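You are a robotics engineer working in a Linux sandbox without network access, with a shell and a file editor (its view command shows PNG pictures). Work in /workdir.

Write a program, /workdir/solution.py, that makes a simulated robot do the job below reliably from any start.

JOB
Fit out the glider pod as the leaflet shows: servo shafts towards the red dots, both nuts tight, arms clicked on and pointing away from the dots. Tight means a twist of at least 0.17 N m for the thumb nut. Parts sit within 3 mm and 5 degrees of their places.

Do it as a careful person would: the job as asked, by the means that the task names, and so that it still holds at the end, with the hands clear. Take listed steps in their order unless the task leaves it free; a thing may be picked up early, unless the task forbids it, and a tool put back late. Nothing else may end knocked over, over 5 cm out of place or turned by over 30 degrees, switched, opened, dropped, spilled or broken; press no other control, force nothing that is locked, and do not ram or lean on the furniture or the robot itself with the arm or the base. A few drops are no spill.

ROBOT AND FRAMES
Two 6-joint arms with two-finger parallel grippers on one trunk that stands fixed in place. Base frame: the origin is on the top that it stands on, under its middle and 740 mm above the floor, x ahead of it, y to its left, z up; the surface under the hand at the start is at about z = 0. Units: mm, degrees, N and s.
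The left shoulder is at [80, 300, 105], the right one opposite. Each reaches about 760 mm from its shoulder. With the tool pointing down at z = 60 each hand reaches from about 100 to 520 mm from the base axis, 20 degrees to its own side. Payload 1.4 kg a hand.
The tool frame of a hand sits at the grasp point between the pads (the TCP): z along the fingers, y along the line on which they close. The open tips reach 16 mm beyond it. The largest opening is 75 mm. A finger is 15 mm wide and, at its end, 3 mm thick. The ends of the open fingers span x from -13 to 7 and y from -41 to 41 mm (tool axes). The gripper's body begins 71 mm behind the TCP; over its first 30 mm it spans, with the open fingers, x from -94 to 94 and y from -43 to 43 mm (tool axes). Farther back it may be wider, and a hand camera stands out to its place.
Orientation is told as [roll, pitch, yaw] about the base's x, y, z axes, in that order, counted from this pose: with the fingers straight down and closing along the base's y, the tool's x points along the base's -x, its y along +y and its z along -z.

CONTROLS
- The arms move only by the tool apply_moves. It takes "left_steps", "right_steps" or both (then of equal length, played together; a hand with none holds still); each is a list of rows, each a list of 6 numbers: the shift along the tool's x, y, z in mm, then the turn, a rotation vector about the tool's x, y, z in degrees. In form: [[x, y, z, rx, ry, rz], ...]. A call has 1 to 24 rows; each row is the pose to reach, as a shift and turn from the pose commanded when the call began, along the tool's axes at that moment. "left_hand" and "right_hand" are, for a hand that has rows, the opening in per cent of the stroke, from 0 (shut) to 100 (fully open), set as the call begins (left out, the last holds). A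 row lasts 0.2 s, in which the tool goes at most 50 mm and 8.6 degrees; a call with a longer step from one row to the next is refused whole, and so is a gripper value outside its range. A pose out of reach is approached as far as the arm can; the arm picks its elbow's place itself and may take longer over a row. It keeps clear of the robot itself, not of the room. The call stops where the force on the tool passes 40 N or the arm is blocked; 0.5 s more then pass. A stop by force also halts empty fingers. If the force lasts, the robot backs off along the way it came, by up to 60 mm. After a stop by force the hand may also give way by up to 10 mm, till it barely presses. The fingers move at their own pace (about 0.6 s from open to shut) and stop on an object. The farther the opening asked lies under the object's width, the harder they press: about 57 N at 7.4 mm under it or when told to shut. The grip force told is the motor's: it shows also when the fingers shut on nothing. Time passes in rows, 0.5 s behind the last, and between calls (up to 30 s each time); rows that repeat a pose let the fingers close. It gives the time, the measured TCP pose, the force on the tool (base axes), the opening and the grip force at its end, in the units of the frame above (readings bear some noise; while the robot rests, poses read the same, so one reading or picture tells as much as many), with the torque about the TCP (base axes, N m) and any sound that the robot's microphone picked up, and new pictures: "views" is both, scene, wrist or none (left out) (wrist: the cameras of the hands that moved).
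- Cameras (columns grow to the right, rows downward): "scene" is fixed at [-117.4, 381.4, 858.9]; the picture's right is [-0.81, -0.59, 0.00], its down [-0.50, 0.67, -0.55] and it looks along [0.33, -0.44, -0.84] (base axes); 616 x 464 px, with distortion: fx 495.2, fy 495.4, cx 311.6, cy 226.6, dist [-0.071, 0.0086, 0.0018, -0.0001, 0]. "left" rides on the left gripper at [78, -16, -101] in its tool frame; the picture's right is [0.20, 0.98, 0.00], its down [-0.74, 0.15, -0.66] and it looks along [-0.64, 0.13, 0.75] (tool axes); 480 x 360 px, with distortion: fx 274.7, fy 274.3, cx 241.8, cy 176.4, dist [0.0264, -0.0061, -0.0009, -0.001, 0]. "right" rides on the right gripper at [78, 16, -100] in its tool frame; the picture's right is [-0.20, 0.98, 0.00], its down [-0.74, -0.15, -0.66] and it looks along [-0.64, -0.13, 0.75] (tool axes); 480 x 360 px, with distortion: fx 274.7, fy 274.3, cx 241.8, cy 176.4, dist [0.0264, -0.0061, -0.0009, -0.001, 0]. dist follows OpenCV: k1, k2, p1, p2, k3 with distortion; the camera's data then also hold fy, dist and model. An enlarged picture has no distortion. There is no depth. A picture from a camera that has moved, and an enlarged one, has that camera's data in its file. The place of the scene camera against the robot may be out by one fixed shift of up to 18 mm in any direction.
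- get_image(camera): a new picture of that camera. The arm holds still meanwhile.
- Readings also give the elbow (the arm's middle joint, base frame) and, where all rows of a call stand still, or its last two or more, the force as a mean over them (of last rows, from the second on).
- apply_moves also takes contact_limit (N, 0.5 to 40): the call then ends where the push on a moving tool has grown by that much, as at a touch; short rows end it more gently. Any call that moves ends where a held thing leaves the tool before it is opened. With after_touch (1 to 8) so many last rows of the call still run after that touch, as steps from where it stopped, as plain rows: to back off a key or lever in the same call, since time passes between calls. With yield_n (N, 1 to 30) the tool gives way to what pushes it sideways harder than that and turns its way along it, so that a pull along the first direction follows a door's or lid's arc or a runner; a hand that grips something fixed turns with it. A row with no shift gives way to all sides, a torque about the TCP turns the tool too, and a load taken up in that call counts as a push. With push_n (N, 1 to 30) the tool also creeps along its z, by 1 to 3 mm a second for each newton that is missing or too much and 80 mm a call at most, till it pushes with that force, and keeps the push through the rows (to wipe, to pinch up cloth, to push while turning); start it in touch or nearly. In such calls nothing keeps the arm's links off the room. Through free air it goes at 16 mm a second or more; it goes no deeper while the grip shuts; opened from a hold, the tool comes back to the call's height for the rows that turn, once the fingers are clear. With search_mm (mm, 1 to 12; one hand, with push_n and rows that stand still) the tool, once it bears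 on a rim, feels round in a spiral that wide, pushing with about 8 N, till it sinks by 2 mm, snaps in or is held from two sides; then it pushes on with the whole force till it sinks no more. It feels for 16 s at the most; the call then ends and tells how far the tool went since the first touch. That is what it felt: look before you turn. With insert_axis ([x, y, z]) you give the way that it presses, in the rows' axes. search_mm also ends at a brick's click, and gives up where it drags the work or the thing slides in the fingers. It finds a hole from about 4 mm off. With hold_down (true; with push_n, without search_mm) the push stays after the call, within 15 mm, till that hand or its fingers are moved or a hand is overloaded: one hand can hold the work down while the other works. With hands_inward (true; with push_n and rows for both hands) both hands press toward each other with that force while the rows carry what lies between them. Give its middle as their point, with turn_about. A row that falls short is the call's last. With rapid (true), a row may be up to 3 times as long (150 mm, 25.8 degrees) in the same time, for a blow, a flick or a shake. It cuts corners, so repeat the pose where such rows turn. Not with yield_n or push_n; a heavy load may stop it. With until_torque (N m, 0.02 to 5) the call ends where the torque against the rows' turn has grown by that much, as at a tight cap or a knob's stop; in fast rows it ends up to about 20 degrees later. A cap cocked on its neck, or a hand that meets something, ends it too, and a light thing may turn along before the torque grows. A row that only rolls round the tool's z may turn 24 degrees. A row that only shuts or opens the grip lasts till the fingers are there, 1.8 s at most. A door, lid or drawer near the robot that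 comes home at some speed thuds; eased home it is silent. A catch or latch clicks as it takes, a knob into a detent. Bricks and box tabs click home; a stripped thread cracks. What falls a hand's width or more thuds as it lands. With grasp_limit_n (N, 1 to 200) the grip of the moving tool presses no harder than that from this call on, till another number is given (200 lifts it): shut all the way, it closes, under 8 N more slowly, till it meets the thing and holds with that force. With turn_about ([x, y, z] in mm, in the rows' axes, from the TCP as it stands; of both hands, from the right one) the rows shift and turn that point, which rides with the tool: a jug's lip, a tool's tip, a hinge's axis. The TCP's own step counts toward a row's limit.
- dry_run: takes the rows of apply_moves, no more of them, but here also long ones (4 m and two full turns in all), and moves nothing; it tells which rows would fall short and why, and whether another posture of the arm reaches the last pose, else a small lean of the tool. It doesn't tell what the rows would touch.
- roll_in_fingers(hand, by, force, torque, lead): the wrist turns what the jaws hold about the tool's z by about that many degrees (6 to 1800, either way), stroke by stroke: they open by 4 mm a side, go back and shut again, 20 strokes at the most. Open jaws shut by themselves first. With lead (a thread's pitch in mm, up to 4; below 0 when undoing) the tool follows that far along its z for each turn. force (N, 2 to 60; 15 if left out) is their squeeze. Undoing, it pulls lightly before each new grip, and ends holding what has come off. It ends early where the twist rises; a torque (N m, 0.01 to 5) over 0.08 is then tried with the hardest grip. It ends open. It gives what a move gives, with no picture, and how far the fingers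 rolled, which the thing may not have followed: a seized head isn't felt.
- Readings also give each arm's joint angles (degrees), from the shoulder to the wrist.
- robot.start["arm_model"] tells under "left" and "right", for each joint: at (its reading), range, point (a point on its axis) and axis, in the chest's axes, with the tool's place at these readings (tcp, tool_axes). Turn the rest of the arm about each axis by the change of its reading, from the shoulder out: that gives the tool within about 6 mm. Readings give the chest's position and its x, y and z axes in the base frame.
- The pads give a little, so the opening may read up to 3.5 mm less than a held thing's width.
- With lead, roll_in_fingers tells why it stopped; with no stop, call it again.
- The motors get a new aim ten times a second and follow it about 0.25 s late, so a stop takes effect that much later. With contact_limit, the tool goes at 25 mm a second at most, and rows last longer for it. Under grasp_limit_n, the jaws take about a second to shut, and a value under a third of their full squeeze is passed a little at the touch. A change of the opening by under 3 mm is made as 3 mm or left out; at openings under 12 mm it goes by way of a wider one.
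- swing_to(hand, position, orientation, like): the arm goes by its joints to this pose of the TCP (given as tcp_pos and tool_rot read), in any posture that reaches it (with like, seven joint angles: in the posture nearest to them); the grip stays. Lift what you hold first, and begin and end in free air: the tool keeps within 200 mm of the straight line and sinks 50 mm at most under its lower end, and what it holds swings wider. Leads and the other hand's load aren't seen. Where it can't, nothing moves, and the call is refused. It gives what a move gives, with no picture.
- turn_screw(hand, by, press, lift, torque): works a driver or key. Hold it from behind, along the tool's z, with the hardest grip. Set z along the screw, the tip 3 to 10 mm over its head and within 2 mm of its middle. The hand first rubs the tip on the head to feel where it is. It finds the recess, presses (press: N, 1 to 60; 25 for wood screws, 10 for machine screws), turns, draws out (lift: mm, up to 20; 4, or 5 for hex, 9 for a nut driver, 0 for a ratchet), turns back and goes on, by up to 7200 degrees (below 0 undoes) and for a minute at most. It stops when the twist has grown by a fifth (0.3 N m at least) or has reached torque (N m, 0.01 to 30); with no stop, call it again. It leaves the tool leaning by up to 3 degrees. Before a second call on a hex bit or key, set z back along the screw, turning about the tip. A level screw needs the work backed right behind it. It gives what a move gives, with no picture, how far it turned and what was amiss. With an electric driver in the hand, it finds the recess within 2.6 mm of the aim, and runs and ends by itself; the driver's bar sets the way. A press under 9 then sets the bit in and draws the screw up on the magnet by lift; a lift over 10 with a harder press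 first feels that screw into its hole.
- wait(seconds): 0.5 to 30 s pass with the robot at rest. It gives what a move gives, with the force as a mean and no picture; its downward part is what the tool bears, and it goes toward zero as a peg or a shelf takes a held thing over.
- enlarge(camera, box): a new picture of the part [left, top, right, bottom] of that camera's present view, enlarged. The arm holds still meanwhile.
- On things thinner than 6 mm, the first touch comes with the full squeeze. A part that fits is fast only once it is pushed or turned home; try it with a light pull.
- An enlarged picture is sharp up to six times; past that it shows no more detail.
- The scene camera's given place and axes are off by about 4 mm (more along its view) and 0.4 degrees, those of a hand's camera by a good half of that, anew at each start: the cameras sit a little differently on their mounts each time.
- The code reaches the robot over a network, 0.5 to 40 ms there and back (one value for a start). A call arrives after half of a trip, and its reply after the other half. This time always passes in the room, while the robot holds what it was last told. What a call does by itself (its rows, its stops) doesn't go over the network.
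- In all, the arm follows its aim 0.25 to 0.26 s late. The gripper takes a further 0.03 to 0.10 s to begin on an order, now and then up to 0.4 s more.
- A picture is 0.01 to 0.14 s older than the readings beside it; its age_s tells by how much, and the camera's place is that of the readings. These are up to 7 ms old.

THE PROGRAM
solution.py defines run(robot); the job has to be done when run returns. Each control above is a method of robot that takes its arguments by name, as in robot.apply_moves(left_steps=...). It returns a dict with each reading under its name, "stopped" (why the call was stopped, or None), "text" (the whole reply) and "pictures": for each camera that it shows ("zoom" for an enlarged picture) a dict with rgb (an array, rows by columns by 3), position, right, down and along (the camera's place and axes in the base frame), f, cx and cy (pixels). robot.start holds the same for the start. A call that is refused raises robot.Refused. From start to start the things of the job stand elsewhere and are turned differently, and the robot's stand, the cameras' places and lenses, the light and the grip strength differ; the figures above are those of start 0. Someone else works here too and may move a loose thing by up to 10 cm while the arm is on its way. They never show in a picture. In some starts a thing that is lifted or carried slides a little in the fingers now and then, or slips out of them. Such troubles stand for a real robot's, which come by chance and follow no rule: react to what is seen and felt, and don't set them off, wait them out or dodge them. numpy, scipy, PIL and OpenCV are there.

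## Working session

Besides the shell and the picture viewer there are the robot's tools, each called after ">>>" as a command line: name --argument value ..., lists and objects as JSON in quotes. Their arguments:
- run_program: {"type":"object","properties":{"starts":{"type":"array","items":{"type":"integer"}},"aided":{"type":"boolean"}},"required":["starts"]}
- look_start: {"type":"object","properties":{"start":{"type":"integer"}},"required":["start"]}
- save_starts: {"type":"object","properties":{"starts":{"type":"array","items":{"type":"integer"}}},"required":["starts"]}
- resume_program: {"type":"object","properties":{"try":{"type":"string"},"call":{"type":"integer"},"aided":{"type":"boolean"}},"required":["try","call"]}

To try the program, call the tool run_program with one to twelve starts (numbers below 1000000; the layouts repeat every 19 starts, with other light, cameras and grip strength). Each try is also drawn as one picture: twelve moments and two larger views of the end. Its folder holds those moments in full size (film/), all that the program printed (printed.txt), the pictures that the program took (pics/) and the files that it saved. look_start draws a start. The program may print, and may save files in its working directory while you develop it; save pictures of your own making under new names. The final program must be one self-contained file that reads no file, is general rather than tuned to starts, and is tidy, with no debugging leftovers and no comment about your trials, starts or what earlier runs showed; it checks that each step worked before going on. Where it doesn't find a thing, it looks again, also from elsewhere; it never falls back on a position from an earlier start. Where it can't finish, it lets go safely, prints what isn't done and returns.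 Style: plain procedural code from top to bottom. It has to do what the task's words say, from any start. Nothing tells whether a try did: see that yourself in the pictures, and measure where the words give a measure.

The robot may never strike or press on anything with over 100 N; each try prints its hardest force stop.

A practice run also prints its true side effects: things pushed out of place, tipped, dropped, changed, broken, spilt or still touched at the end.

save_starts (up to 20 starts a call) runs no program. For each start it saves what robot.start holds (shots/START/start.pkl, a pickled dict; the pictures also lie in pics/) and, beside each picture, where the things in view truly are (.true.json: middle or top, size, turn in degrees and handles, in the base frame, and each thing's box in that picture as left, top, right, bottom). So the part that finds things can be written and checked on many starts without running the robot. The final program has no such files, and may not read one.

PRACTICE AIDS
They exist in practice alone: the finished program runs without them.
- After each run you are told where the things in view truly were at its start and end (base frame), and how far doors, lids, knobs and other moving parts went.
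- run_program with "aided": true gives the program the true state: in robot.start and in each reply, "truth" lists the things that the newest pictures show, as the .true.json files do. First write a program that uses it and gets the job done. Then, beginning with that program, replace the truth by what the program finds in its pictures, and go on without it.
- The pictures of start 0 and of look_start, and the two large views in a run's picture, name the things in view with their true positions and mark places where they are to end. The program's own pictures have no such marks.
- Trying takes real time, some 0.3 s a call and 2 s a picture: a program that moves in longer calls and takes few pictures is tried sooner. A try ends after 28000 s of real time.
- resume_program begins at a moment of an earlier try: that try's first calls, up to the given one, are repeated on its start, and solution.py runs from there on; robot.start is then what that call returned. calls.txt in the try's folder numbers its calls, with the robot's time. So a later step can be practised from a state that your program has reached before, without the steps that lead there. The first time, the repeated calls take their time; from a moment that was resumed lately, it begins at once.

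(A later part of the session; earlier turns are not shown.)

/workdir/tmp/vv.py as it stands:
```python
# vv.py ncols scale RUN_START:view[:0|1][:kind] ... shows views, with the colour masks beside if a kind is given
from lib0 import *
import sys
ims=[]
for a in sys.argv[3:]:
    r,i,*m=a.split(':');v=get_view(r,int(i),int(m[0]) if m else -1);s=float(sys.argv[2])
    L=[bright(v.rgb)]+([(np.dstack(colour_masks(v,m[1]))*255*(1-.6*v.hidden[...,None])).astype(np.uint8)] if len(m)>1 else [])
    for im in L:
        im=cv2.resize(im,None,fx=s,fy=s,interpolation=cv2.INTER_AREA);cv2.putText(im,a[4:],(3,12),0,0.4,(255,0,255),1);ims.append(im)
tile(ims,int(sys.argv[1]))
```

>>> run_program --starts '[204,207,209,212,213,214,215,216,217,218,237,239]'

```text
start 204: the program ran to its end; ended at 1321 s after 1198 calls; force stops 0; side effects: none; picture: runs/040_start204/film.png
truly, at the start (base frame, mm): standard servo middle [294.0, 269.0, 23.0], turned -69.0 degrees; standard servo middle [398.0, 82.0, 23.0], turned -25.0 degrees; standard servo middle [349.0, -248.0, 23.0], turned 105.0 degrees; clamp frame middle [314.0, -85.0, 18.0], turned -90.0 degrees; receiver battery middle [405.0, 218.0, 15.0], turned 173.0 degrees; servo arm middle [182.0, -243.0, 21.0], turned -90.0 degrees; servo arm middle [234.0, -243.0, 21.0], turned -90.0 degrees; servo arm middle [286.0, -243.0, 21.0], turned -90.0 degrees; thumb nut middle [227.0, -306.0, 15.0], turned 144.0 degrees; top spar middle [294.0, 343.0, 15.0], turned 0.0 degrees; top spar middle [294.0, 374.0, 15.0], turned 0.0 degrees; trailing edge strip middle [294.0, 405.0, 18.0], turned 0.0 degrees; leading edge strip middle [294.0, 436.0, 20.0], turned 0.0 degrees; slotted spar middle [294.0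, 467.0, 19.0], turned 0.0 degrees; slotted spar middle [294.0, 498.0, 19.0], turned 0.0 degrees; glider leaflet middle [538.0, -63.0, 133.0], turned -90.0 degrees
truly, at the end (base frame, mm): standard servo middle [185.0, -45.0, 53.0], turned -90.0 degrees; standard servo middle [185.0, 45.0, 53.0], turned -90.0 degrees; standard servo middle [185.0, 0.0, 53.0], turned -90.0 degrees; clamp frame middle [186.0, 1.0, 60.0], turned -90.0 degrees; receiver battery middle [185.0, 153.0, 57.0], turned 90.0 degrees; servo arm middle [184.0, -45.0, 76.0], turned -91.0 degrees; servo arm middle [185.0, 0.0, 76.0], turned -89.0 degrees; servo arm middle [184.0, 46.0, 76.0], turned -91.0 degrees; thumb nut middle [185.0, 90.0, 69.0], turned 65.0 degrees; thumb nut middle [185.0, -90.0, 69.0], turned -104.0 degrees; top spar middle [294.0, 374.0, 15.0], turned 0.0 degrees; trailing edge strip middle [294.0, 405.0, 18.0], turned 0.0 degrees; top spar middle [294.0, 343.0, 15.0], turned 0.0 degrees; leading edge strip middle [294.0, 436.0, 20.0], turned 0.0 degrees; glider leaflet middle [538.0, -63.0, 133.0], turned -90.0 degrees
The pod is fitted out.

start 207: the program ran to its end; ended at 963 s after 816 calls; force stops 0; side effects: none; picture: runs/040_start207/film.png
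truly, at the start (base frame, mm): standard servo middle [256.0, 293.0, 23.0], turned 45.0 degrees; standard servo middle [258.0, 108.0, 23.0], turned 21.0 degrees; standard servo middle [320.0, 121.0, 23.0], turned -161.0 degrees; clamp frame middle [314.0, -85.0, 18.0], turned -90.0 degrees; receiver battery middle [290.0, 211.0, 15.0], turned -170.0 degrees; servo arm middle [182.0, -243.0, 21.0], turned -90.0 degrees; servo arm middle [234.0, -243.0, 21.0], turned -90.0 degrees; servo arm middle [286.0, -243.0, 21.0], turned -90.0 degrees; thumb nut middle [121.0, -199.0, 7.0], turned -40.0 degrees; thumb nut middle [129.0, -355.0, 7.0], turned 127.0 degrees; top spar middle [294.0, 343.0, 15.0], turned 0.0 degrees; top spar middle [294.0, 374.0, 15.0], turned 0.0 degrees; trailing edge strip middle [294.0, 405.0, 18.0], turned 0.0 degrees; leading edge strip middle [294.0, 436.0, 20.0], turned 0.0 degrees; slotted spar middle [294.0, 467.0, 19.0], turned 0.0 degrees; slotted spar middle [294.0, 498.0, 19.0], turned 0.0 degrees
truly, at the end (base frame, mm): standard servo middle [185.0, 0.0, 53.0], turned -90.0 degrees; standard servo middle [185.0, 45.0, 53.0], turned -90.0 degrees; standard servo middle [185.0, -45.0, 53.0], turned -90.0 degrees; clamp frame middle [186.0, 0.0, 60.0], turned -90.0 degrees; receiver battery middle [290.0, 211.0, 15.0], turned -170.0 degrees; servo arm middle [286.0, -243.0, 21.0], turned -90.0 degrees; thumb nut middle [185.0, -90.0, 69.0], turned -37.0 degrees; thumb nut middle [129.0, -355.0, 7.0], turned 127.0 degrees; top spar middle [294.0, 374.0, 15.0], turned 0.0 degrees; trailing edge strip middle [294.0, 405.0, 18.0], turned 0.0 degrees; top spar middle [294.0, 343.0, 15.0], turned 0.0 degrees; leading edge strip middle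 [294.0, 436.0, 20.0], turned 0.0 degrees; slotted spar middle [294.0, 467.0, 19.0], turned 0.0 degrees; slotted spar middle [294.0, 498.0, 19.0], turned 0.0 degrees; wing joiner rod middle [367.0, 625.0, 24.0], turned -90.0 degrees; glider leaflet middle [527.0, 70.0, 133.0], turned -96.0 degrees
Stopped: no nut is to be found within reach. Not fitted: nut (1), arm (3), battery (1).

start 209: the program ran to its end; ended at 1198 s after 1005 calls; force stops 0; side effects: none; picture: runs/040_start209/film.png
truly, at the start (base frame, mm): standard servo middle [398.0, -132.0, 23.0], turned -71.0 degrees; standard servo middle [324.0, 120.0, 23.0], turned 137.0 degrees; clamp frame middle [314.0, -85.0, 18.0], turned -90.0 degrees; receiver battery middle [245.0, 281.0, 15.0], turned -135.0 degrees; servo arm middle [182.0, -243.0, 21.0], turned -90.0 degrees; servo arm middle [234.0, -243.0, 21.0], turned -90.0 degrees; servo arm middle [286.0, -243.0, 21.0], turned -90.0 degrees; thumb nut middle [404.0, -300.0, 7.0], turned 134.0 degrees; thumb nut middle [226.0, -365.0, 7.0], turned -72.0 degrees; top spar middle [294.0, 343.0, 15.0], turned 0.0 degrees; top spar middle [294.0, 374.0, 15.0], turned 0.0 degrees; trailing edge strip middle [294.0, 405.0, 18.0], turned 0.0 degrees; leading edge strip middle [294.0, 436.0, 20.0], turned 0.0 degrees; slotted spar middle [294.0, 467.0, 19.0], turned 0.0 degrees; slotted spar middle [294.0, 498.0, 19.0], turned 0.0 degrees; glider leaflet middle [543.0, -30.0, 133.0], turned -90.0 degrees
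truly, at the end (base frame, mm): standard servo middle [185.0, 45.0, 53.0], turned -90.0 degrees; standard servo middle [185.0, -45.0, 53.0], turned -90.0 degrees; standard servo middle [185.0, 0.0, 53.0], turned -90.0 degrees; clamp frame middle [185.0, 1.0, 60.0], turned -90.0 degrees; receiver battery middle [184.0, 153.0, 57.0], turned 90.0 degrees; servo arm middle [184.0, -45.0, 76.0], turned -90.0 degrees; servo arm middle [184.0, 45.0, 76.0], turned -90.0 degrees; servo arm middle [184.0, 0.0, 76.0], turned -89.0 degrees; thumb nut middle [185.0, 90.0, 69.0], turned -148.0 degrees; thumb nut middle [185.0, -90.0, 69.0], turned -127.0 degrees; top spar middle [294.0, 374.0, 15.0], turned 0.0 degrees; trailing edge strip middle [294.0, 405.0, 18.0], turned 0.0 degrees; top spar middle [294.0, 343.0, 15.0], turned 0.0 degrees; leading edge strip middle [294.0, 436.0, 20.0], turned 0.0 degrees; slotted spar middle [294.0, 467.0, 19.0], turned 0.0 degrees; slotted spar middle [294.0, 498.0, 19.0], turned 0.0 degrees
The pod is fitted out.

start 212: the program ran to its end; ended at 1265 s after 1053 calls; force stops 0; side effects: none; picture: runs/040_start212/film.png
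truly, at the start (base frame, mm): standard servo middle [152.0, 159.0, 23.0], turned -113.0 degrees; standard servo middle [307.0, 97.0, 23.0], turned 35.0 degrees; standard servo middle [401.0, -82.0, 23.0], turned 45.0 degrees; clamp frame middle [314.0, -185.0, 18.0], turned -90.0 degrees; receiver battery middle [289.0, -37.0, 15.0], turned 66.0 degrees; servo arm middle [182.0, -343.0, 21.0], turned -90.0 degrees; servo arm middle [234.0, -343.0, 21.0], turned -90.0 degrees; servo arm middle [286.0, -343.0, 21.0], turned -90.0 degrees; thumb nut middle [241.0, -278.0, 7.0], turned -135.0 degrees; thumb nut middle [380.0, -350.0, 7.0], turned -139.0 degrees; trailing edge strip middle [294.0, 305.0, 18.0], turned 0.0 degrees; top spar middle [294.0, 274.0, 15.0], turned 0.0 degrees; leading edge strip middle [294.0, 336.0, 20.0], turned 0.0 degrees; top spar middle [294.0, 243.0, 15.0], turned 0.0 degrees; slotted spar middle [294.0, 367.0, 19.0], turned 0.0 degrees; slotted spar middle [294.0, 398.0, 19.0], turned 0.0 degrees
truly, at the end (base frame, mm): standard servo middle [185.0, -100.0, 53.0], turned -90.0 degrees; standard servo middle [185.0, -145.0, 53.0], turned -90.0 degrees; standard servo middle [185.0, -55.0, 53.0], turned -90.0 degrees; clamp frame middle [185.0, -100.0, 60.0], turned 90.0 degrees; receiver battery middle [184.0, 52.0, 57.0], turned 90.0 degrees; servo arm middle [184.0, -55.0, 76.0], turned -91.0 degrees; servo arm middle [184.0, -100.0, 76.0], turned -91.0 degrees; servo arm middle [185.0, -145.0, 76.0], turned -90.0 degrees; thumb nut middle [185.0, -10.0, 69.0], turned -147.0 degrees; thumb nut middle [185.0, -190.0, 69.0], turned -93.0 degrees; slotted spar middle [294.0, 367.0, 19.0], turned 0.0 degrees; leading edge strip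 middle [294.0, 336.0, 20.0], turned 0.0 degrees; trailing edge strip middle [294.0, 305.0, 18.0], turned 0.0 degrees; top spar middle [294.0, 274.0, 15.0], turned 0.0 degrees; top spar middle [294.0, 243.0, 15.0], turned 0.0 degrees; glider leaflet middle [554.0, -134.0, 133.0], turned -90.0 degrees
The pod is fitted out.

start 213: the program ran to its end; ended at 1163 s after 861 calls; force stops 0; side effects: none; picture: runs/040_start213/film.png
truly, at the start (base frame, mm): standard servo middle [403.0, -26.0, 23.0], turned 162.0 degrees; standard servo middle [346.0, 158.0, 23.0], turned -53.0 degrees; standard servo middle [477.0, 23.0, 23.0], turned -149.0 degrees; clamp frame middle [414.0, -185.0, 18.0], turned -90.0 degrees; receiver battery middle [487.0, 98.0, 15.0], turned 79.0 degrees; servo arm middle [282.0, -343.0, 21.0], turned -90.0 degrees; servo arm middle [334.0, -343.0, 21.0], turned -90.0 degrees; servo arm middle [386.0, -343.0, 21.0], turned -90.0 degrees; thumb nut middle [466.0, -384.0, 7.0], turned 119.0 degrees; thumb nut middle [221.0, -276.0, 7.0], turned 153.0 degrees; trailing edge strip middle [394.0, 305.0, 18.0], turned 0.0 degrees; top spar middle [394.0, 274.0, 15.0], turned 0.0 degrees; leading edge strip middle [394.0, 336.0, 20.0], turned 0.0 degrees; top spar middle [394.0, 243.0, 15.0], turned 0.0 degrees; slotted spar middle [394.0, 367.0, 19.0], turned 0.0 degrees; slotted spar middle [394.0, 398.0, 19.0], turned 0.0 degrees
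truly, at the end (base frame, mm): standard servo middle [285.0, -100.0, 53.0], turned -90.0 degrees; standard servo middle [285.0, -145.0, 53.0], turned -90.0 degrees; standard servo middle [285.0, -55.0, 53.0], turned -90.0 degrees; clamp frame middle [285.0, -99.0, 60.0], turned -90.0 degrees; receiver battery middle [286.0, 53.0, 57.0], turned -90.0 degrees; servo arm middle [285.0, -55.0, 76.0], turned -91.0 degrees; servo arm middle [285.0, -145.0, 76.0], turned -90.0 degrees; servo arm middle [284.0, -100.0, 76.0], turned -92.0 degrees; thumb nut middle [285.0, -10.0, 69.0], turned -171.0 degrees; thumb nut middle [285.0, -190.0, 69.0], turned -149.0 degrees; slotted spar middle [394.0, 367.0, 19.0], turned 0.0 degrees; slotted spar middle [394.0, 398.0, 19.0], turned 0.0 degrees; leading edge strip middle [394.0, 336.0, 20.0], turned 0.0 degrees; trailing edge strip middle [394.0, 305.0, 18.0], turned 0.0 degrees; top spar middle [394.0, 274.0, 15.0], turned 0.0 degrees; top spar middle [394.0, 243.0, 15.0], turned 0.0 degrees
The pod is fitted out.

start 214: the program ran to its end; ended at 1188 s after 981 calls; force stops 0; side effects: none; picture: runs/040_start214/film.png
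truly, at the start (base frame, mm): standard servo middle [408.0, 261.0, 23.0], turned 137.0 degrees; standard servo middle [337.0, 189.0, 23.0], turned -28.0 degrees; standard servo middle [264.0, 288.0, 23.0], turned 23.0 degrees; clamp frame middle [314.0, -85.0, 18.0], turned -90.0 degrees; receiver battery middle [300.0, 97.0, 15.0], turned -119.0 degrees; servo arm middle [182.0, -243.0, 21.0], turned -90.0 degrees; servo arm middle [234.0, -243.0, 21.0], turned -90.0 degrees; servo arm middle [286.0, -243.0, 21.0], turned -90.0 degrees; thumb nut middle [275.0, -360.0, 7.0], turned 73.0 degrees; thumb nut middle [411.0, -44.0, 7.0], turned -101.0 degrees; top spar middle [294.0, 343.0, 15.0], turned 0.0 degrees; top spar middle [294.0, 374.0, 15.0], turned 0.0 degrees; trailing edge strip middle [294.0, 405.0, 18.0], turned 0.0 degrees; leading edge strip middle [294.0, 436.0, 20.0], turned 0.0 degrees; slotted spar middle [294.0, 467.0, 19.0], turned 0.0 degrees; slotted spar middle [294.0, 498.0, 19.0], turned 0.0 degrees
truly, at the end (base frame, mm): standard servo middle [185.0, 45.0, 53.0], turned -90.0 degrees; standard servo middle [185.0, -45.0, 53.0], turned -90.0 degrees; standard servo middle [185.0, 0.0, 53.0], turned -90.0 degrees; clamp frame middle [185.0, -1.0, 60.0], turned -90.0 degrees; receiver battery middle [185.0, 152.0, 57.0], turned 89.0 degrees; servo arm middle [184.0, -45.0, 76.0], turned -89.0 degrees; servo arm middle [184.0, 0.0, 76.0], turned -89.0 degrees; servo arm middle [185.0, 45.0, 76.0], turned -90.0 degrees; thumb nut middle [185.0, -90.0, 69.0], turned 157.0 degrees; thumb nut middle [185.0, 90.0, 69.0], turned -66.0 degrees; top spar middle [294.0, 374.0, 15.0], turned 0.0 degrees; trailing edge strip middle [294.0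, 405.0, 18.0], turned 0.0 degrees; top spar middle [294.0, 343.0, 15.0], turned 0.0 degrees; leading edge strip middle [294.0, 436.0, 20.0], turned 0.0 degrees; slotted spar middle [294.0, 467.0, 19.0], turned 0.0 degrees; slotted spar middle [294.0, 498.0, 19.0], turned 0.0 degrees
The pod is fitted out.

start 215: the program ran to its end; ended at 1213 s after 1067 calls; force stops 0; side effects: none; picture: runs/040_start215/film.png
truly, at the start (base frame, mm): standard servo middle [451.0, 36.0, 23.0], turned -123.0 degrees; standard servo middle [308.0, 164.0, 23.0], turned 163.0 degrees; standard servo middle [507.0, 335.0, 23.0], turned 77.0 degrees; clamp frame middle [364.0, -35.0, 18.0], turned -90.0 degrees; receiver battery middle [417.0, 265.0, 15.0], turned 14.0 degrees; servo arm middle [232.0, -193.0, 21.0], turned -90.0 degrees; servo arm middle [284.0, -193.0, 21.0], turned -90.0 degrees; servo arm middle [336.0, -193.0, 21.0], turned -90.0 degrees; thumb nut middle [356.0, 103.0, 7.0], turned -13.0 degrees; thumb nut middle [52.0, -100.0, 7.0], turned 97.0 degrees; top spar middle [344.0, 393.0, 15.0], turned 0.0 degrees; top spar middle [344.0, 424.0, 15.0], turned 0.0 degrees; trailing edge strip middle [344.0, 455.0, 18.0], turned 0.0 degrees; leading edge strip middle [344.0, 486.0, 20.0], turned 0.0 degrees; slotted spar middle [344.0, 517.0, 19.0], turned 0.0 degrees; slotted spar middle [344.0, 548.0, 19.0], turned 0.0 degrees
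truly, at the end (base frame, mm): standard servo middle [235.0, 5.0, 53.0], turned -90.0 degrees; standard servo middle [235.0, 50.0, 53.0], turned -90.0 degrees; standard servo middle [235.0, 95.0, 53.0], turned -90.0 degrees; clamp frame middle [236.0, 49.0, 60.0], turned -90.0 degrees; receiver battery middle [235.0, 202.0, 57.0], turned -90.0 degrees; servo arm middle [235.0, 95.0, 76.0], turned -89.0 degrees; servo arm middle [235.0, 50.0, 76.0], turned -90.0 degrees; servo arm middle [235.0, 5.0, 76.0], turned -89.0 degrees; thumb nut middle [235.0, -40.0, 69.0], turned -14.0 degrees; thumb nut middle [235.0, 140.0, 69.0], turned 137.0 degrees; top spar middle [344.0, 393.0, 15.0], turned 0.0 degrees; top spar middle [344.0, 424.0, 15.0], turned 0.0 degrees; trailing edge strip middle [344.0, 455.0, 18.0], turned 0.0 degrees; leading edge strip middle [344.0, 486.0, 20.0], turned 0.0 degrees; slotted spar middle [344.0, 517.0, 19.0], turned 0.0 degrees; slotted spar middle [344.0, 548.0, 19.0], turned 0.0 degrees
The pod is fitted out.

start 216: the program ran to its end; ended at 1035 s after 764 calls; force stops 0; side effects: none; picture: runs/040_start216/film.png
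truly, at the start (base frame, mm): standard servo middle [303.0, 262.0, 23.0], turned -162.0 degrees; standard servo middle [482.0, 133.0, 23.0], turned -111.0 degrees; clamp frame middle [414.0, -85.0, 18.0], turned -90.0 degrees; receiver battery middle [496.0, -5.0, 15.0], turned -110.0 degrees; servo arm middle [282.0, -243.0, 21.0], turned -90.0 degrees; servo arm middle [334.0, -243.0, 21.0], turned -90.0 degrees; servo arm middle [386.0, -243.0, 21.0], turned -90.0 degrees; thumb nut middle [496.0, -155.0, 7.0], turned -139.0 degrees; thumb nut middle [357.0, -166.0, 7.0], turned -6.0 degrees; top spar middle [394.0, 343.0, 15.0], turned 0.0 degrees; top spar middle [394.0, 374.0, 15.0], turned 0.0 degrees; trailing edge strip middle [394.0, 405.0, 18.0], turned 0.0 degrees; leading edge strip middle [394.0, 436.0, 20.0], turned 0.0 degrees; slotted spar middle [394.0, 467.0, 19.0], turned 0.0 degrees; slotted spar middle [394.0, 498.0, 19.0], turned 0.0 degrees; wing joiner rod middle [467.0, 625.0, 24.0], turned -90.0 degrees
truly, at the end (base frame, mm): standard servo middle [285.0, 45.0, 53.0], turned -90.0 degrees; standard servo middle [285.0, -45.0, 53.0], turned -90.0 degrees; standard servo middle [285.0, 0.0, 53.0], turned -90.0 degrees; clamp frame middle [285.0, 1.0, 60.0], turned -90.0 degrees; receiver battery middle [496.0, -5.0, 15.0], turned -110.0 degrees; servo arm middle [282.0, -243.0, 21.0], turned -90.0 degrees; servo arm middle [339.0, -237.0, 14.0], turned -51.0 degrees; servo arm middle [284.0, -45.0, 76.0], turned -89.0 degrees; thumb nut middle [285.0, 90.0, 69.0], turned -78.0 degrees; thumb nut middle [285.0, -90.0, 69.0], turned 0.0 degrees; top spar middle [394.0, 374.0, 15.0], turned 0.0 degrees; trailing edge strip middle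 [394.0, 405.0, 18.0], turned 0.0 degrees; top spar middle [394.0, 343.0, 15.0], turned 0.0 degrees; leading edge strip middle [394.0, 436.0, 20.0], turned 0.0 degrees; slotted spar middle [394.0, 467.0, 19.0], turned 0.0 degrees; slotted spar middle [394.0, 498.0, 19.0], turned 0.0 degrees
Stopped: 32 is not a number from 1 to 30. Not fitted: arm (2), battery (1).

start 217: the program ran to its end; ended at 1164 s after 1026 calls; force stops 0; side effects: none; picture: runs/040_start217/film.png
truly, at the start (base frame, mm): standard servo middle [490.0, -164.0, 23.0], turned -151.0 degrees; standard servo middle [367.0, 82.0, 23.0], turned 112.0 degrees; standard servo middle [461.0, 178.0, 23.0], turned -161.0 degrees; clamp frame middle [414.0, -185.0, 18.0], turned -90.0 degrees; receiver battery middle [482.0, -291.0, 15.0], turned -88.0 degrees; servo arm middle [282.0, -343.0, 21.0], turned -90.0 degrees; servo arm middle [334.0, -343.0, 21.0], turned -90.0 degrees; servo arm middle [386.0, -343.0, 21.0], turned -90.0 degrees; thumb nut middle [104.0, -134.0, 7.0], turned 0.0 degrees; thumb nut middle [205.0, -477.0, 7.0], turned 158.0 degrees; trailing edge strip middle [394.0, 305.0, 18.0], turned 0.0 degrees; top spar middle [394.0, 274.0, 15.0], turned 0.0 degrees; leading edge strip middle [394.0, 336.0, 20.0], turned 0.0 degrees; top spar middle [394.0, 243.0, 15.0], turned 0.0 degrees; slotted spar middle [394.0, 367.0, 19.0], turned 0.0 degrees; slotted spar middle [394.0, 398.0, 19.0], turned 0.0 degrees
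truly, at the end (base frame, mm): standard servo middle [285.0, -55.0, 53.0], turned -90.0 degrees; standard servo middle [285.0, -145.0, 53.0], turned -90.0 degrees; standard servo middle [285.0, -100.0, 53.0], turned -90.0 degrees; clamp frame middle [285.0, -100.0, 60.0], turned -90.0 degrees; receiver battery middle [285.0, 52.0, 57.0], turned -90.0 degrees; servo arm middle [285.0, -54.0, 76.0], turned -91.0 degrees; servo arm middle [284.0, -100.0, 76.0], turned -90.0 degrees; servo arm middle [285.0, -145.0, 76.0], turned -91.0 degrees; thumb nut middle [285.0, -190.0, 69.0], turned 8.0 degrees; thumb nut middle [285.0, -10.0, 69.0], turned -173.0 degrees; leading edge strip middle [394.0, 336.0, 20.0], turned 0.0 degrees; trailing edge strip middle [394.0, 305.0, 18.0], turned 0.0 degrees; top spar middle [394.0, 274.0, 15.0], turned 0.0 degrees; top spar middle [394.0, 243.0, 15.0], turned 0.0 degrees
The pod is fitted out.

start 218: the program ran to its end; ended at 1378 s after 1123 calls; force stops 0; side effects: none; picture: runs/040_start218/film.png
truly, at the start (base frame, mm): standard servo middle [529.0, 341.0, 23.0], turned -118.0 degrees; standard servo middle [430.0, 380.0, 23.0], turned 89.0 degrees; standard servo middle [406.0, 174.0, 23.0], turned -73.0 degrees; clamp frame middle [414.0, 15.0, 18.0], turned -90.0 degrees; receiver battery middle [493.0, 171.0, 15.0], turned 129.0 degrees; servo arm middle [282.0, -143.0, 21.0], turned -90.0 degrees; servo arm middle [334.0, -143.0, 21.0], turned -90.0 degrees; servo arm middle [386.0, -143.0, 21.0], turned -90.0 degrees; thumb nut middle [352.0, -281.0, 7.0], turned 131.0 degrees; thumb nut middle [488.0, -92.0, 7.0], turned 81.0 degrees; top spar middle [394.0, 443.0, 15.0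], turned 0.0 degrees; top spar middle [394.0, 474.0, 15.0], turned 0.0 degrees; trailing edge strip middle [394.0, 505.0, 18.0], turned 0.0 degrees; leading edge strip middle [394.0, 536.0, 20.0], turned 0.0 degrees; slotted spar middle [394.0, 567.0, 19.0], turned 0.0 degrees; slotted spar middle [394.0, 598.0, 19.0], turned 0.0 degrees
truly, at the end (base frame, mm): standard servo middle [285.0, 100.0, 53.0], turned -90.0 degrees; standard servo middle [285.0, 145.0, 53.0], turned -90.0 degrees; standard servo middle [285.0, 55.0, 53.0], turned -90.0 degrees; clamp frame middle [285.0, 100.0, 60.0], turned -90.0 degrees; receiver battery middle [286.0, 252.0, 57.0], turned 90.0 degrees; servo arm middle [285.0, 145.0, 76.0], turned -90.0 degrees; servo arm middle [285.0, 100.0, 76.0], turned -90.0 degrees; servo arm middle [285.0, 55.0, 76.0], turned -89.0 degrees; thumb nut middle [285.0, 10.0, 69.0], turned 135.0 degrees; thumb nut middle [285.0, 190.0, 69.0], turned -66.0 degrees; top spar middle [394.0, 443.0, 15.0], turned 0.0 degrees; top spar middle [394.0, 474.0, 15.0], turned 0.0 degrees; trailing edge strip middle [394.0, 505.0, 18.0], turned 0.0 degrees; leading edge strip middle [394.0, 536.0, 20.0], turned 0.0 degrees; slotted spar middle [394.0, 567.0, 19.0], turned 0.0 degrees; slotted spar middle [394.0, 598.0, 19.0], turned 0.0 degrees
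The pod is fitted out.

start 237: the program ran to its end; ended at 586 s after 431 calls; force stops 0; side effects: none; picture: runs/040_start237/film.png
truly, at the start (base frame, mm): standard servo middle [529.0, 341.0, 23.0], turned -118.0 degrees; standard servo middle [430.0, 380.0, 23.0], turned 89.0 degrees; standard servo middle [406.0, 174.0, 23.0], turned -73.0 degrees; clamp frame middle [414.0, 15.0, 18.0], turned -90.0 degrees; receiver battery middle [493.0, 171.0, 15.0], turned 129.0 degrees; servo arm middle [282.0, -143.0, 21.0], turned -90.0 degrees; servo arm middle [334.0, -143.0, 21.0], turned -90.0 degrees; servo arm middle [386.0, -143.0, 21.0], turned -90.0 degrees; thumb nut middle [352.0, -281.0, 7.0], turned 131.0 degrees; thumb nut middle [488.0, -92.0, 7.0], turned 81.0 degrees; top spar middle [394.0, 443.0, 15.0], turned 0.0 degrees; top spar middle [394.0, 474.0, 15.0], turned 0.0 degrees; trailing edge strip middle [394.0, 505.0, 18.0], turned 0.0 degrees; leading edge strip middle [394.0, 536.0, 20.0], turned 0.0 degrees; slotted spar middle [394.0, 567.0, 19.0], turned 0.0 degrees; slotted spar middle [394.0, 598.0, 19.0], turned 0.0 degrees
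truly, at the end (base frame, mm): standard servo middle [285.0, 100.0, 53.0], turned -90.0 degrees; standard servo middle [347.0, 304.0, 10.0], turned -125.0 degrees; standard servo middle [285.0, 55.0, 53.0], turned -90.0 degrees; clamp frame middle [414.0, 15.0, 18.0], turned -90.0 degrees; receiver battery middle [493.0, 171.0, 15.0], turned 129.0 degrees; thumb nut middle [352.0, -281.0, 7.0], turned 131.0 degrees; thumb nut middle [488.0, -92.0, 7.0], turned 81.0 degrees; top spar middle [394.0, 443.0, 15.0], turned 0.0 degrees; top spar middle [394.0, 474.0, 15.0], turned 0.0 degrees; trailing edge strip middle [394.0, 505.0, 18.0], turned 0.0 degrees; leading edge strip middle [394.0, 536.0, 20.0], turned 0.0 degrees; slotted spar middle [394.0, 567.0, 19.0], turned 0.0 degrees; slotted spar middle [394.0, 598.0, 19.0], turned 0.0 degrees
Stopped: no servo is to be found within reach. Not fitted: servo (1), frame (1), nut (2), arm (3), battery (1).

start 239: the program ran to its end; ended at 1076 s after 720 calls; force stops 1, the hardest at 45 N; side effects: none; picture: runs/040_start239/film.png
truly, at the start (base frame, mm): standard servo middle [355.0, 378.0, 23.0], turned -128.0 degrees; standard servo middle [438.0, 341.0, 23.0], turned -5.0 degrees; standard servo middle [472.0, 127.0, 23.0], turned 4.0 degrees; clamp frame middle [414.0, 15.0, 18.0], turned -90.0 degrees; receiver battery middle [391.0, 184.0, 15.0], turned -105.0 degrees; servo arm middle [282.0, -143.0, 21.0], turned -90.0 degrees; servo arm middle [334.0, -143.0, 21.0], turned -90.0 degrees; servo arm middle [386.0, -143.0, 21.0], turned -90.0 degrees; thumb nut middle [335.0, -179.0, 15.0], turned -165.0 degrees; top spar middle [394.0, 443.0, 15.0], turned 0.0 degrees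; top spar middle [394.0, 474.0, 15.0], turned 0.0 degrees; trailing edge strip middle [394.0, 505.0, 18.0], turned 0.0 degrees; leading edge strip middle [394.0, 536.0, 20.0], turned 0.0 degrees; slotted spar middle [394.0, 567.0, 19.0], turned 0.0 degrees; glider leaflet middle [654.0, 115.0, 133.0], turned -90.0 degrees; slotted spar middle [394.0, 598.0, 19.0], turned 0.0 degrees
truly, at the end (base frame, mm): receiver battery middle [391.0, 184.0, 15.0], turned -105.0 degrees; servo arm middle [295.0, -142.0, 18.0], turned -90.0 degrees; servo arm middle [334.0, -143.0, 21.0], turned -90.0 degrees; thumb nut middle [285.0, 190.0, 69.0], turned 157.0 degrees; top spar middle [394.0, 443.0, 15.0], turned 0.0 degrees; top spar middle [394.0, 474.0, 15.0], turned 0.0 degrees; trailing edge strip middle [394.0, 505.0, 18.0], turned 0.0 degrees; leading edge strip middle [394.0, 536.0, 20.0], turned 0.0 degrees; slotted spar middle [394.0, 567.0, 19.0], turned 0.0 degrees; slotted spar middle [394.0, 598.0, 19.0], turned 0.0 degrees; wing joiner rod middle [467.0, 725.0, 24.0], turned -90.0 degrees
Stopped: 32 is not a number from 1 to 30. Not fitted: arm (2), battery (1).
```

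```bash
cd /workdir && export OMP_NUM_THREADS=1; python tmp/sm.py 040 700; for s in 216 239; do echo == $s; awk '/^WAY.* arm /{n++} n>=2' runs/040_start$s/log.txt | cut -c1-230 | head -70; done
```

```text
204 The pod is fitted out. ::  |s#141L  |s#180R  |s#230L  |f#282R g  |n#405R PICK!  |n#505R  |n#659R/24 relay  |n#749L g g  |a#914R  |a#971R  |a#1024R  |b#1081L/12 PICK! STOP(#1099 the held thing left the tool; the commanded pose)  |b#1126L
207 Stopped: no nut is to be found within reach. Not fitted: nut (1), arm (3), battery (1). ::  |s#140L  |s#196L  |s#234L relay  |s#264L  |f#307R  |n#404R survey survey survey survey survey survey
209 The pod is fitted out. ::  |s#121L  |s#157L  |s#197R/12  |f#243R  |n#360R  |n#505R relay  |n#533L g  |a#702R  |a#764R re  |a#843R  |b#923L
212 The pod is fitted out. ::  |s#134R/12  |s#186R ENTER!  |s#263L/12  |s#301R  |f#354R  |n#438R  |n#623R g  |a#797R  |a#850R  |a#903R/-24 re  |b#978R
213 The pod is fitted out. ::  |s#119L/-12  |s#157L  |s#203L/24  |f#241R  |n#318R  |n#458R g  |a#633R g  |a#688R  |a#742R  |b#791L
214 The pod is fitted out. ::  |s#142L  |s#211L  |s#250L  |f#300R  |n#422R  |n#558L g  |a#731R  |a#787R  |a#847R  |b#899L
215 The pod is fitted out. ::  |s#120L/12  |s#157L/12  |s#195L relay g  |s#227L g  |f#270L g  |n#402L  |n#617L g  |a#790R  |a#856R  |a#915R/12 re  |b#1002L
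216 Stopped: 32 is not a number from 1 to 30. Not fitted: arm (2), battery (1). ::  |s#127L/12  |s#172L  |s#217L/24  |f#259R g  |n#318R  |n#450R/12 relay  |n#478L g g g  |a#637R  |a#703R g
217 The pod is fitted out. ::  |s#120L/-12  |s#174L/12  |s#215R  |f#257R  |n#399R  |n#619R g  |a#786R H(pop)  |a#839R  |a#901R  |b#958R
218 The pod is fitted out. ::  |s#119L  |s#159L/12  |s#203L relay  |s#231L  |f#281L PICK!  |f#309L/12  |n#352R  |n#499R relay PICK!  |n#542R relay  |n#658L g  |a#827R/12  |a#891R/12  |a#953L/12 PICK!  |a#986L/24 g g  |b#1050L/12
237 to be found within reach. Not fitted: servo (1), frame (1), nut (2), arm (3), battery (1). ::  |s#119L  |s#155L/12  |s#197L relay g  |s#228L STOP(#247 the held thing left the tool; the commanded pose) survey survey survey survey survey survey
239 Stopped: 32 is not a number from 1 to 30. Not fitted: arm (2), battery (1). ::  |s#119L g  |s#163L  |s#201L  |f#240L PICK!  |f#268L/12 g  |n#324R  |n#461L g  |a#615R/12  |a#663L/24 STOP(#704 the force on the tool passed its limit at 45 N ()
== 216
WAY #703 arm right 11.60 0 True [ 340.67 -237.21   16.12] 0.91 
    v100 find_again sh 0.95 95 [ 1.31 -0.03 -0.29  0.    0.   -0.07]
    v100 find_again sh 0.95 95 [ 1.31 -0.03 -0.32  0.    0.   -0.07]
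    v100 find_again sh 0.95 95 [ 0.36  0.07 -0.44  0.    0.   -0.05]
  #708 near True [ 10.7  14.3 105.1  58.6  91.5  12.5] [-3.13  1.94 -2.03  0.04 -0.65 -0.06] F [1.1 0.1 2.2] M [0.   0.09 0.02] w 31.20 0.00 t 985.40
    v101 find_again sh 0.93 93 [-0.17  0.13 -1.44  0.    0.   -0.08]
    v101 find_again sh 0.93 93 [-0.19  0.15 -1.39  0.    0.   -0.05]
    v101 find_again sh 0.93 93 [ 0.1   0.06  0.11  0.    0.   -0.3 ]
  #712 near True [ 10.5  14.3 106.2  58.2  91.3  12.3] [ 0.57  0.26  0.51  0.    0.04 -0.13] F [0.1 0.  0.7] M [-0.04  0.   -0.02] w 31.20 0.10 t 987.20
    v102 find_again sh 0.93 93 [ 0.32 -0.46 -0.06  0.    0.    0.05]
    v102 find_again sh 0.93 93 [ 0.32 -0.46 -0.06  0.    0.    0.05]
    v102 find_again sh 0.93 93 [ 0.05  0.1   0.03  0.    0.   -0.09]
    shut dz -1.33 [-0.98  0.32  2.12] 11.40
    shut dz -2.40 [1.01 0.41 1.99] 11.40
    v103 find_held sh 0.89 89 [ 0.45 -0.16 -0.   -0.    0.    1.48]
    v103 find_held sh 0.88 88 [ 1.01  0.02 -0.78 -0.01  0.81  1.39]
    v103 find_held sh 0.86 86 [ 0.96 -0.06 -0.7   0.13  0.73  1.61]
    v103 find_held sh 0.71 71 [  1.54   0.26  -7.32   0.37 -27.13  -2.87]
  #725 pick True  F [ 1.  -0.3 -0.2] M [ 0.06 -0.01  0.02] w 11.40 57.40 t 996.20
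  low 34 34 32 32 28 31 31 31 31 31 31 31 31 31 31 31 63 70 75 87 87 88 88 88 89
    v104 find_held sh 0.76 76 [ 0.06 -0.07  0.   -0.    0.01  0.11]
    v104 find_held sh 0.79 79 [ 0.33  0.01  0.   -0.01  1.59  0.09]
    v104 find_held sh 0.80 80 [ 0.42  0.05 -0.11 -0.02  1.77  0.04]
    v104 find_held sh 0.68 68 [ -0.51  -0.7   -1.13   0.13 -11.44  -1.31]
    v104 relocate sh 0.86 547 [ 0.18 -0.11 -0.05 -0.21 -0.2   0.01]
    v105 find_held sh 0.79 79 [ 0.08  0.17  0.   -0.    0.01 -0.68]
    v105 find_held sh 0.82 82 [ 0.12  0.1   0.15 -0.01  1.34 -0.19]
    v105 find_held sh 0.82 82 [ 0.19  0.11  0.06 -0.07  1.46 -0.13]
    v105 find_held sh 0.73 73 [  0.29   0.21  -5.95   0.15 -26.55  -4.19]
    v105 relocate sh 0.84 530 [-0.42 -0.38  0.   -0.03  0.03  0.01]
    v106 find_held sh 0.77 77 [-0.08 -0.13  0.   -0.    0.    0.49]
    v106 find_held sh 0.81 81 [ 0.16 -0.11  0.05 -0.01  1.57  0.67]
    v106 find_held sh 0.81 81 [ 0.25 -0.09 -0.07 -0.04  1.69  0.68]
    v106 find_held sh 0.71 71 [  0.21   0.08  -6.29   0.47 -30.29  -3.99]
    v106 relocate sh 0.86 538 [-0.21 -0.41 -0.03  0.05  0.03  0.16]
    v107 find_held sh 0.84 84 [-0.02 -0.12  0.    0.    0.    0.35]
    v107 find_held sh 0.81 81 [-0.36 -0.12  0.82  0.01  0.53 -0.02]
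    v107 find_held sh 0.81 81 [-0.37 -0.13  0.83  0.17  0.53 -0.05]
    v107 find_held sh 0.65 65 [ -0.23  -0.12  -4.83   0.29 -26.75  -3.68]
    v107 relocate sh 0.84 519 [-0.26 -0.05  0.37  0.07 -0.01 -0.03]
  #744 lined True [ 0.14  0.12 -1.25  0.11  0.06 -0.52] F [0.9 1.2 0.2] M [-0.01 -0.01 -0.01] w 11.40 57.30 t 1010.10
  #747 push 14  [-0.86  0.95 -1.36  1.89 -0.65 -0.57] F [-1.7 -2.4 10. ] M [-0.11  0.05 -0.01] w 11.40 58.00 t 1014.60
  #748 push 20  [-1.13  1.31 -2.12  3.28 -0.95 -0.63] F [ 1.8 -0.8 16.9] M [-0.19  0.04  0.  ] w 11.40 57.50 t 1016.70
  #749 push 26  [-1.12  1.26 -2.86  4.48 -1.06 -0.71] F [ 0.2 -2.3 23.9] M [-0.3   0.11  0.  ] w 11.40 57.90 t 1018.80
  low 88 88 88 82 77 76 71 64 31 31 31 31 31 31 31 31 31 31 31 28 32 32 47 47 30
    v108 find_held sh 0.74 74 [-1.25 -0.16 -0.   -0.01  0.    5.22]
    v108 find_held sh 0.88 88 [ 0.36  0.18 -0.86 -0.07  5.22  5.26]
    v108 find_held sh 0.88 88 [ 0.45  0.18 -0.97 -0.57  5.32  5.42]
    v108 find_held sh 0.78 78 [ -1.32  -0.3   -4.51  -0.08 -18.26   3.22]
    v109 find_again sh 0.00 0 [ 0.  0.  0.  0.  0. -0.]
    v109 find_again sh 0.00 0 [ 0.  0.  0.  0.  0. -0.]
  #763 put False at [ 342. -238.   14.]  F [ 0.2  0.4 -1.5] M [ 0.09 -0.02 -0.05] w 23.20 0.10 t 1032.30
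END 764
== 239
WAY #663 arm left 11.60 24 True [ 300.89 -134.09   16.18] 2.44 
    v97 find_again sh 0.94 82 [ 2.45  0.83 -1.15 -0.    0.01 -0.57]
    v97 find_again sh 0.95 83 [ 2.46  0.83 -1.16 -0.    0.01 -0.58]
  #669 near True [ 65.7  49.7  49.2  70.6 113.3  65.8] [-3.17 -1.26 -0.8   0.08 -0.51 -0.28] F [-5.  10.6 -2.6] M [-0.07 -0.02  0.05] w 31.90 0.00 t 1015.30
    v98 find_again sh 0.92 92 [ 1.04  0.31  0.04 -0.    0.01  0.15]
    v98 find_again sh 0.92 92 [ 1.05  0.31  0.03 -0.    0.01  0.15]
    v98 find_again sh 0.92 92 [ 0.55  0.09 -0.33 -0.    0.01 -0.21]
  #673   off [ 65.7  50.1  51.9  68.4 113.   65.9] [ 2.18 -0.27  3.75 -0.43  0.11  0.28] F [-1.7  4.9 -0.2] M [ 0.05  0.   -0.04] w 31.90 0.00 t 1017.50
  #674   off [ 65.6  49.1  54.5  66.5 113.   65.8] [ 1.17  1.68  2.5  -0.25  0.    0.01] F [ 1.  -2.9  0.2] M [ 0.02 -0.02  0.02] w 31.90 0.10 t 1018.20
    shut dz -2.76 [ 1.13 -0.    1.63] 11.20
    v99 find_held sh 0.67 67 [-1.34  0.51 -0.    0.   -0.    0.52]
    v99 find_held sh 0.77 77 [ 0.5  -0.02 -3.18  0.04 -0.69  0.37]
    v99 find_held sh 0.76 76 [ 0.39  0.01 -3.08  0.29 -0.83  0.21]
    v99 find_held sh 0.51 51 [-5.02  2.47  3.73  0.06 -3.15  2.13]
  #679 pick True  F [-0.7  2.4 -0.6] M [-0.04  0.01 -0.03] w 11.20 52.60 t 1021.60
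  low 57 57 48 59 59 59 42 25 13 37 37 37 37 38 58 60 68 74 89 92 94 94 94 94 87 87
    v100 find_held sh 0.74 74 [ 0.   -0.05 -0.   -0.   -0.    0.2 ]
    v100 find_held sh 0.74 74 [-0.24 -0.02  0.25  0.   -0.25  0.29]
    v100 find_held sh 0.75 75 [-0.26 -0.02  0.28  0.04 -0.26  0.3 ]
    v100 find_held sh 0.45 45 [-4.97  2.75  7.6   0.11  2.13 -0.67]
    v100 relocate sh 0.78 472 [-0.1   0.07  0.25 -0.46  0.03 -0.14]
    v101 find_held sh 0.79 79 [ 0.   -0.02 -0.    0.   -0.    0.02]
    v101 find_held sh 0.81 81 [ 0.06 -0.02 -0.12  0.01 -0.07 -0.05]
    v101 find_held sh 0.80 80 [ 0.04 -0.02 -0.1   0.1  -0.07 -0.09]
    v101 find_held sh 0.52 52 [-5.05  2.17  5.36  0.01 -4.17  1.97]
    v101 relocate sh 0.80 492 [-0.31  0.06  0.31 -0.01 -0.21  0.01]
    v102 find_held sh 0.80 80 [-0.02  0.03 -0.    0.   -0.01 -0.11]
    v102 find_held sh 0.80 80 [ 0.08  0.01 -0.19  0.01 -0.1  -0.15]
    v102 find_held sh 0.81 81 [ 0.08 -0.   -0.2   0.14 -0.11 -0.19]
    v102 find_held sh 0.41 41 [-4.6   2.4   6.42  0.19 -0.68  0.51]
    v102 relocate sh 0.80 489 [ 0.33 -0.17 -0.12 -0.03 -0.11 -0.02]
  #694 lined True [-0.33 -0.08  2.43 -0.31  0.11  0.21] F [ 0.8 -1.   0.7] M [ 0.05  0.   -0.01] w 11.20 53.10 t 1036.50
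  #699 push 14  [ 0.19  0.42  0.56 -1.25 -0.94 -0.04] F [-2.  -0.9 13.5] M [0.06 0.1  0.02] w 11.20 52.50 t 1043.10
  #700 push 20  [ 0.45  0.21  0.15 -1.84 -1.67 -0.14] F [-4.5  2.  20.2] M [0.08 0.18 0.06] w 11.20 53.10 t 1045.20
  #701 push 26  [ 0.44  0.38 -3.08 -1.88 -2.48 -0.8 ] F [-7.2  2.8 25.7] M [0.13 0.09 0.08] w 11.20 53.10 t 1047.40
  low 87 87 87 82 74 69 62 30 30 30 30 30 30 30 30 30 30 30 30 30 30 30 30 30 30 28 55 56 68 78 78 78 77 32
  #704 apply_moves STOP stopped in row 9 (left hand): the force on the tool passed its limit at 45 N (the readings are from after the stop); the commanded pose is now the measured one stopped in row 9 (left hand): the force on the
  #704 put False at [ 304. -133.   15.]  F [-0.1 -0.6  7.8] M [ 0.03  0.07 -0.05] w 11.20 53.60 t 1052.70
  low 87 94 94 94 94 94 90 76 69 59 58 40 24 26 26 26 14 14 43 59 61 61 61 48 57 57 32
    v103 find_held sh 0.47 47 [ 0.21 -0.14 -0.    0.   -0.    2.61]
    v103 find_held sh 0.61 61 [ 2.35 -0.49 -2.91  0.02 -0.    1.27]
    v103 find_held sh 0.60 60 [ 2.53 -0.53 -3.14  0.21  0.08  1.15]
    v103 find_held sh 0.62 62 [-0.72  2.13  2.23  0.28  5.58 -0.36]
    v104 find_again sh 0.21 21 [-2.67 -1.04  1.67 -0.   -0.   -7.68]
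    v104 find_again sh 0.31 31 [-4.46 -0.47 -1.82  0.   -0.    0.33]
  #718 put False at [ 304. -133.   15.]  F [ 1.8 -2.6  0.5] M [-0.01  0.    0.02] w 23.30 0.10 t 1070.10
END 720
```

```bash
cd /workdir/tmp && export OMP_NUM_THREADS=1 && python vv.py 4 0.8 040_216:95:1 040_216:102:1 040_216:103:1 040_216:107:1 040_216:108:1 040_239:98:1 040_239:99:1 040_239:102:1 2>&1 | tail -3; cd ..; awk '/^WAY.* arm /{n++} n==1' runs/040_start216/log.txt | cut -c1-200 | grep -v find_held; grep -h "click \|push 14\|push 20\|push 26" runs/0{38,40}_start*/log.txt | cut -c1-100 | awk '{print $2,$3}' | sort | uniq -c
```

```text
WAY #637 arm right 11.60 0 True [ 393.52 -236.42   15.28] 0.51 
    v90 find_again sh 0.95 95 [-0.03  0.22  1.38  0.    0.    0.13]
    v90 find_again sh 0.95 95 [-0.04  0.22  1.39  0.    0.    0.12]
    v90 find_again sh 0.95 95 [ 0.17  0.09  0.02  0.    0.   -0.22]
  #642 near True [ 8.9 25.2 91.  62.5 91.1 11. ] [ 0.1  -0.67  0.34 -0.05 -0.12  0.2 ] F [-2.6  0.   0.3] M [-0.01  0.06 -0.04] w 31.90 0.10 t 935.70
    v91 find_again sh 0.93 93 [-0.08  0.61 -0.55  0.    0.    0.39]
    v91 find_again sh 0.93 93 [-0.08  0.6  -0.57  0.    0.    0.39]
    v91 find_again sh 0.61 61 [ 1.78 -0.31 -3.92 -0.   -0.    0.56]
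    v91 find_again sh 0.93 93 [ 0.03  0.11  0.29  0.    0.   -0.22]
    shut dz -0.92 [ 0.48 -0.06  1.32] 11.40
  #652 pick True  F [-0.4  0.3 -1.2] M [ 0.01 -0.04  0.02] w 11.40 57.80 t 941.80
  low 46 46 42 32 31 31 31 31 63 63 63 70 82 82 82 88 88 88 89
    v93 relocate sh 0.84 399 [-0.51 -0.38 -0.35  0.11 -0.26  0.21]
    v94 relocate sh 0.86 409 [ 0.17 -0.02 -0.11  0.12  0.   -0.03]
    v95 relocate sh 0.85 398 [-0.22 -0.28  0.1  -0.03  0.06  0.09]
    v96 relocate sh 0.83 387 [ 0.94  1.14  0.27  0.   -0.06 -0.32]
    v97 relocate sh 0.82 387 [-0.32 -0.58 -0.06 -0.05  0.08  0.23]
    v98 relocate sh 0.83 395 [ 0.39  0.3  -0.01  0.05  0.04 -0.14]
  #678 lined True [ 0.08 -0.4   0.13  0.1  -0.03  0.57] F [-0.2 -1.3  0.7] M [ 0.01 -0.03 -0.02] w 11.40 58.10 t 957.30
  #683 push 14  [-0.39  0.28 -0.36  1.08 -0.84  0.81] F [ 1.7  0.  12.1] M [-0.13 -0.01 -0.02] w 11.40 58.20 t 963.50
  #684 apply_moves   heard: snap
  #684 push 20  [-0.32  0.42 -2.12  1.87 -1.15  0.83] F [ 2.4 -0.2 18.5] M [-0.2   0.08 -0.03] w 11.40 58.30 t 965.60
  #693 click True [-0.61  0.36 -0.48  0.42  0.07  0.87] F [-1.7 -2.7  0.1] M [ 0.05 -0.02  0.05] w 11.40 57.80 t 974.20
  #693 enter True [-0.61  0.36 -0.48  0.42  0.07  0.87] F [-1.7 -2.7  0.1] M [ 0.05 -0.02  0.05] w 11.40 57.80 t 974.20
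    v99 relocate sh 0.87 420 [ 0.03  0.16  0.07  0.16 -0.17  0.08]
    v99 in_place sh 0.86 86 [-0.03 -0.1  -0.6   0.01 -0.01  2.17]
    v99 in_place sh 0.84 84 [-0.03 -0.1  -0.6   0.01 -0.01  2.17]
  in_place True [-0.03 -0.1  -0.6   0.01 -0.01  2.17]
CK 698
     59 click True
     61 push 14
     60 push 20
      2 push 26
```

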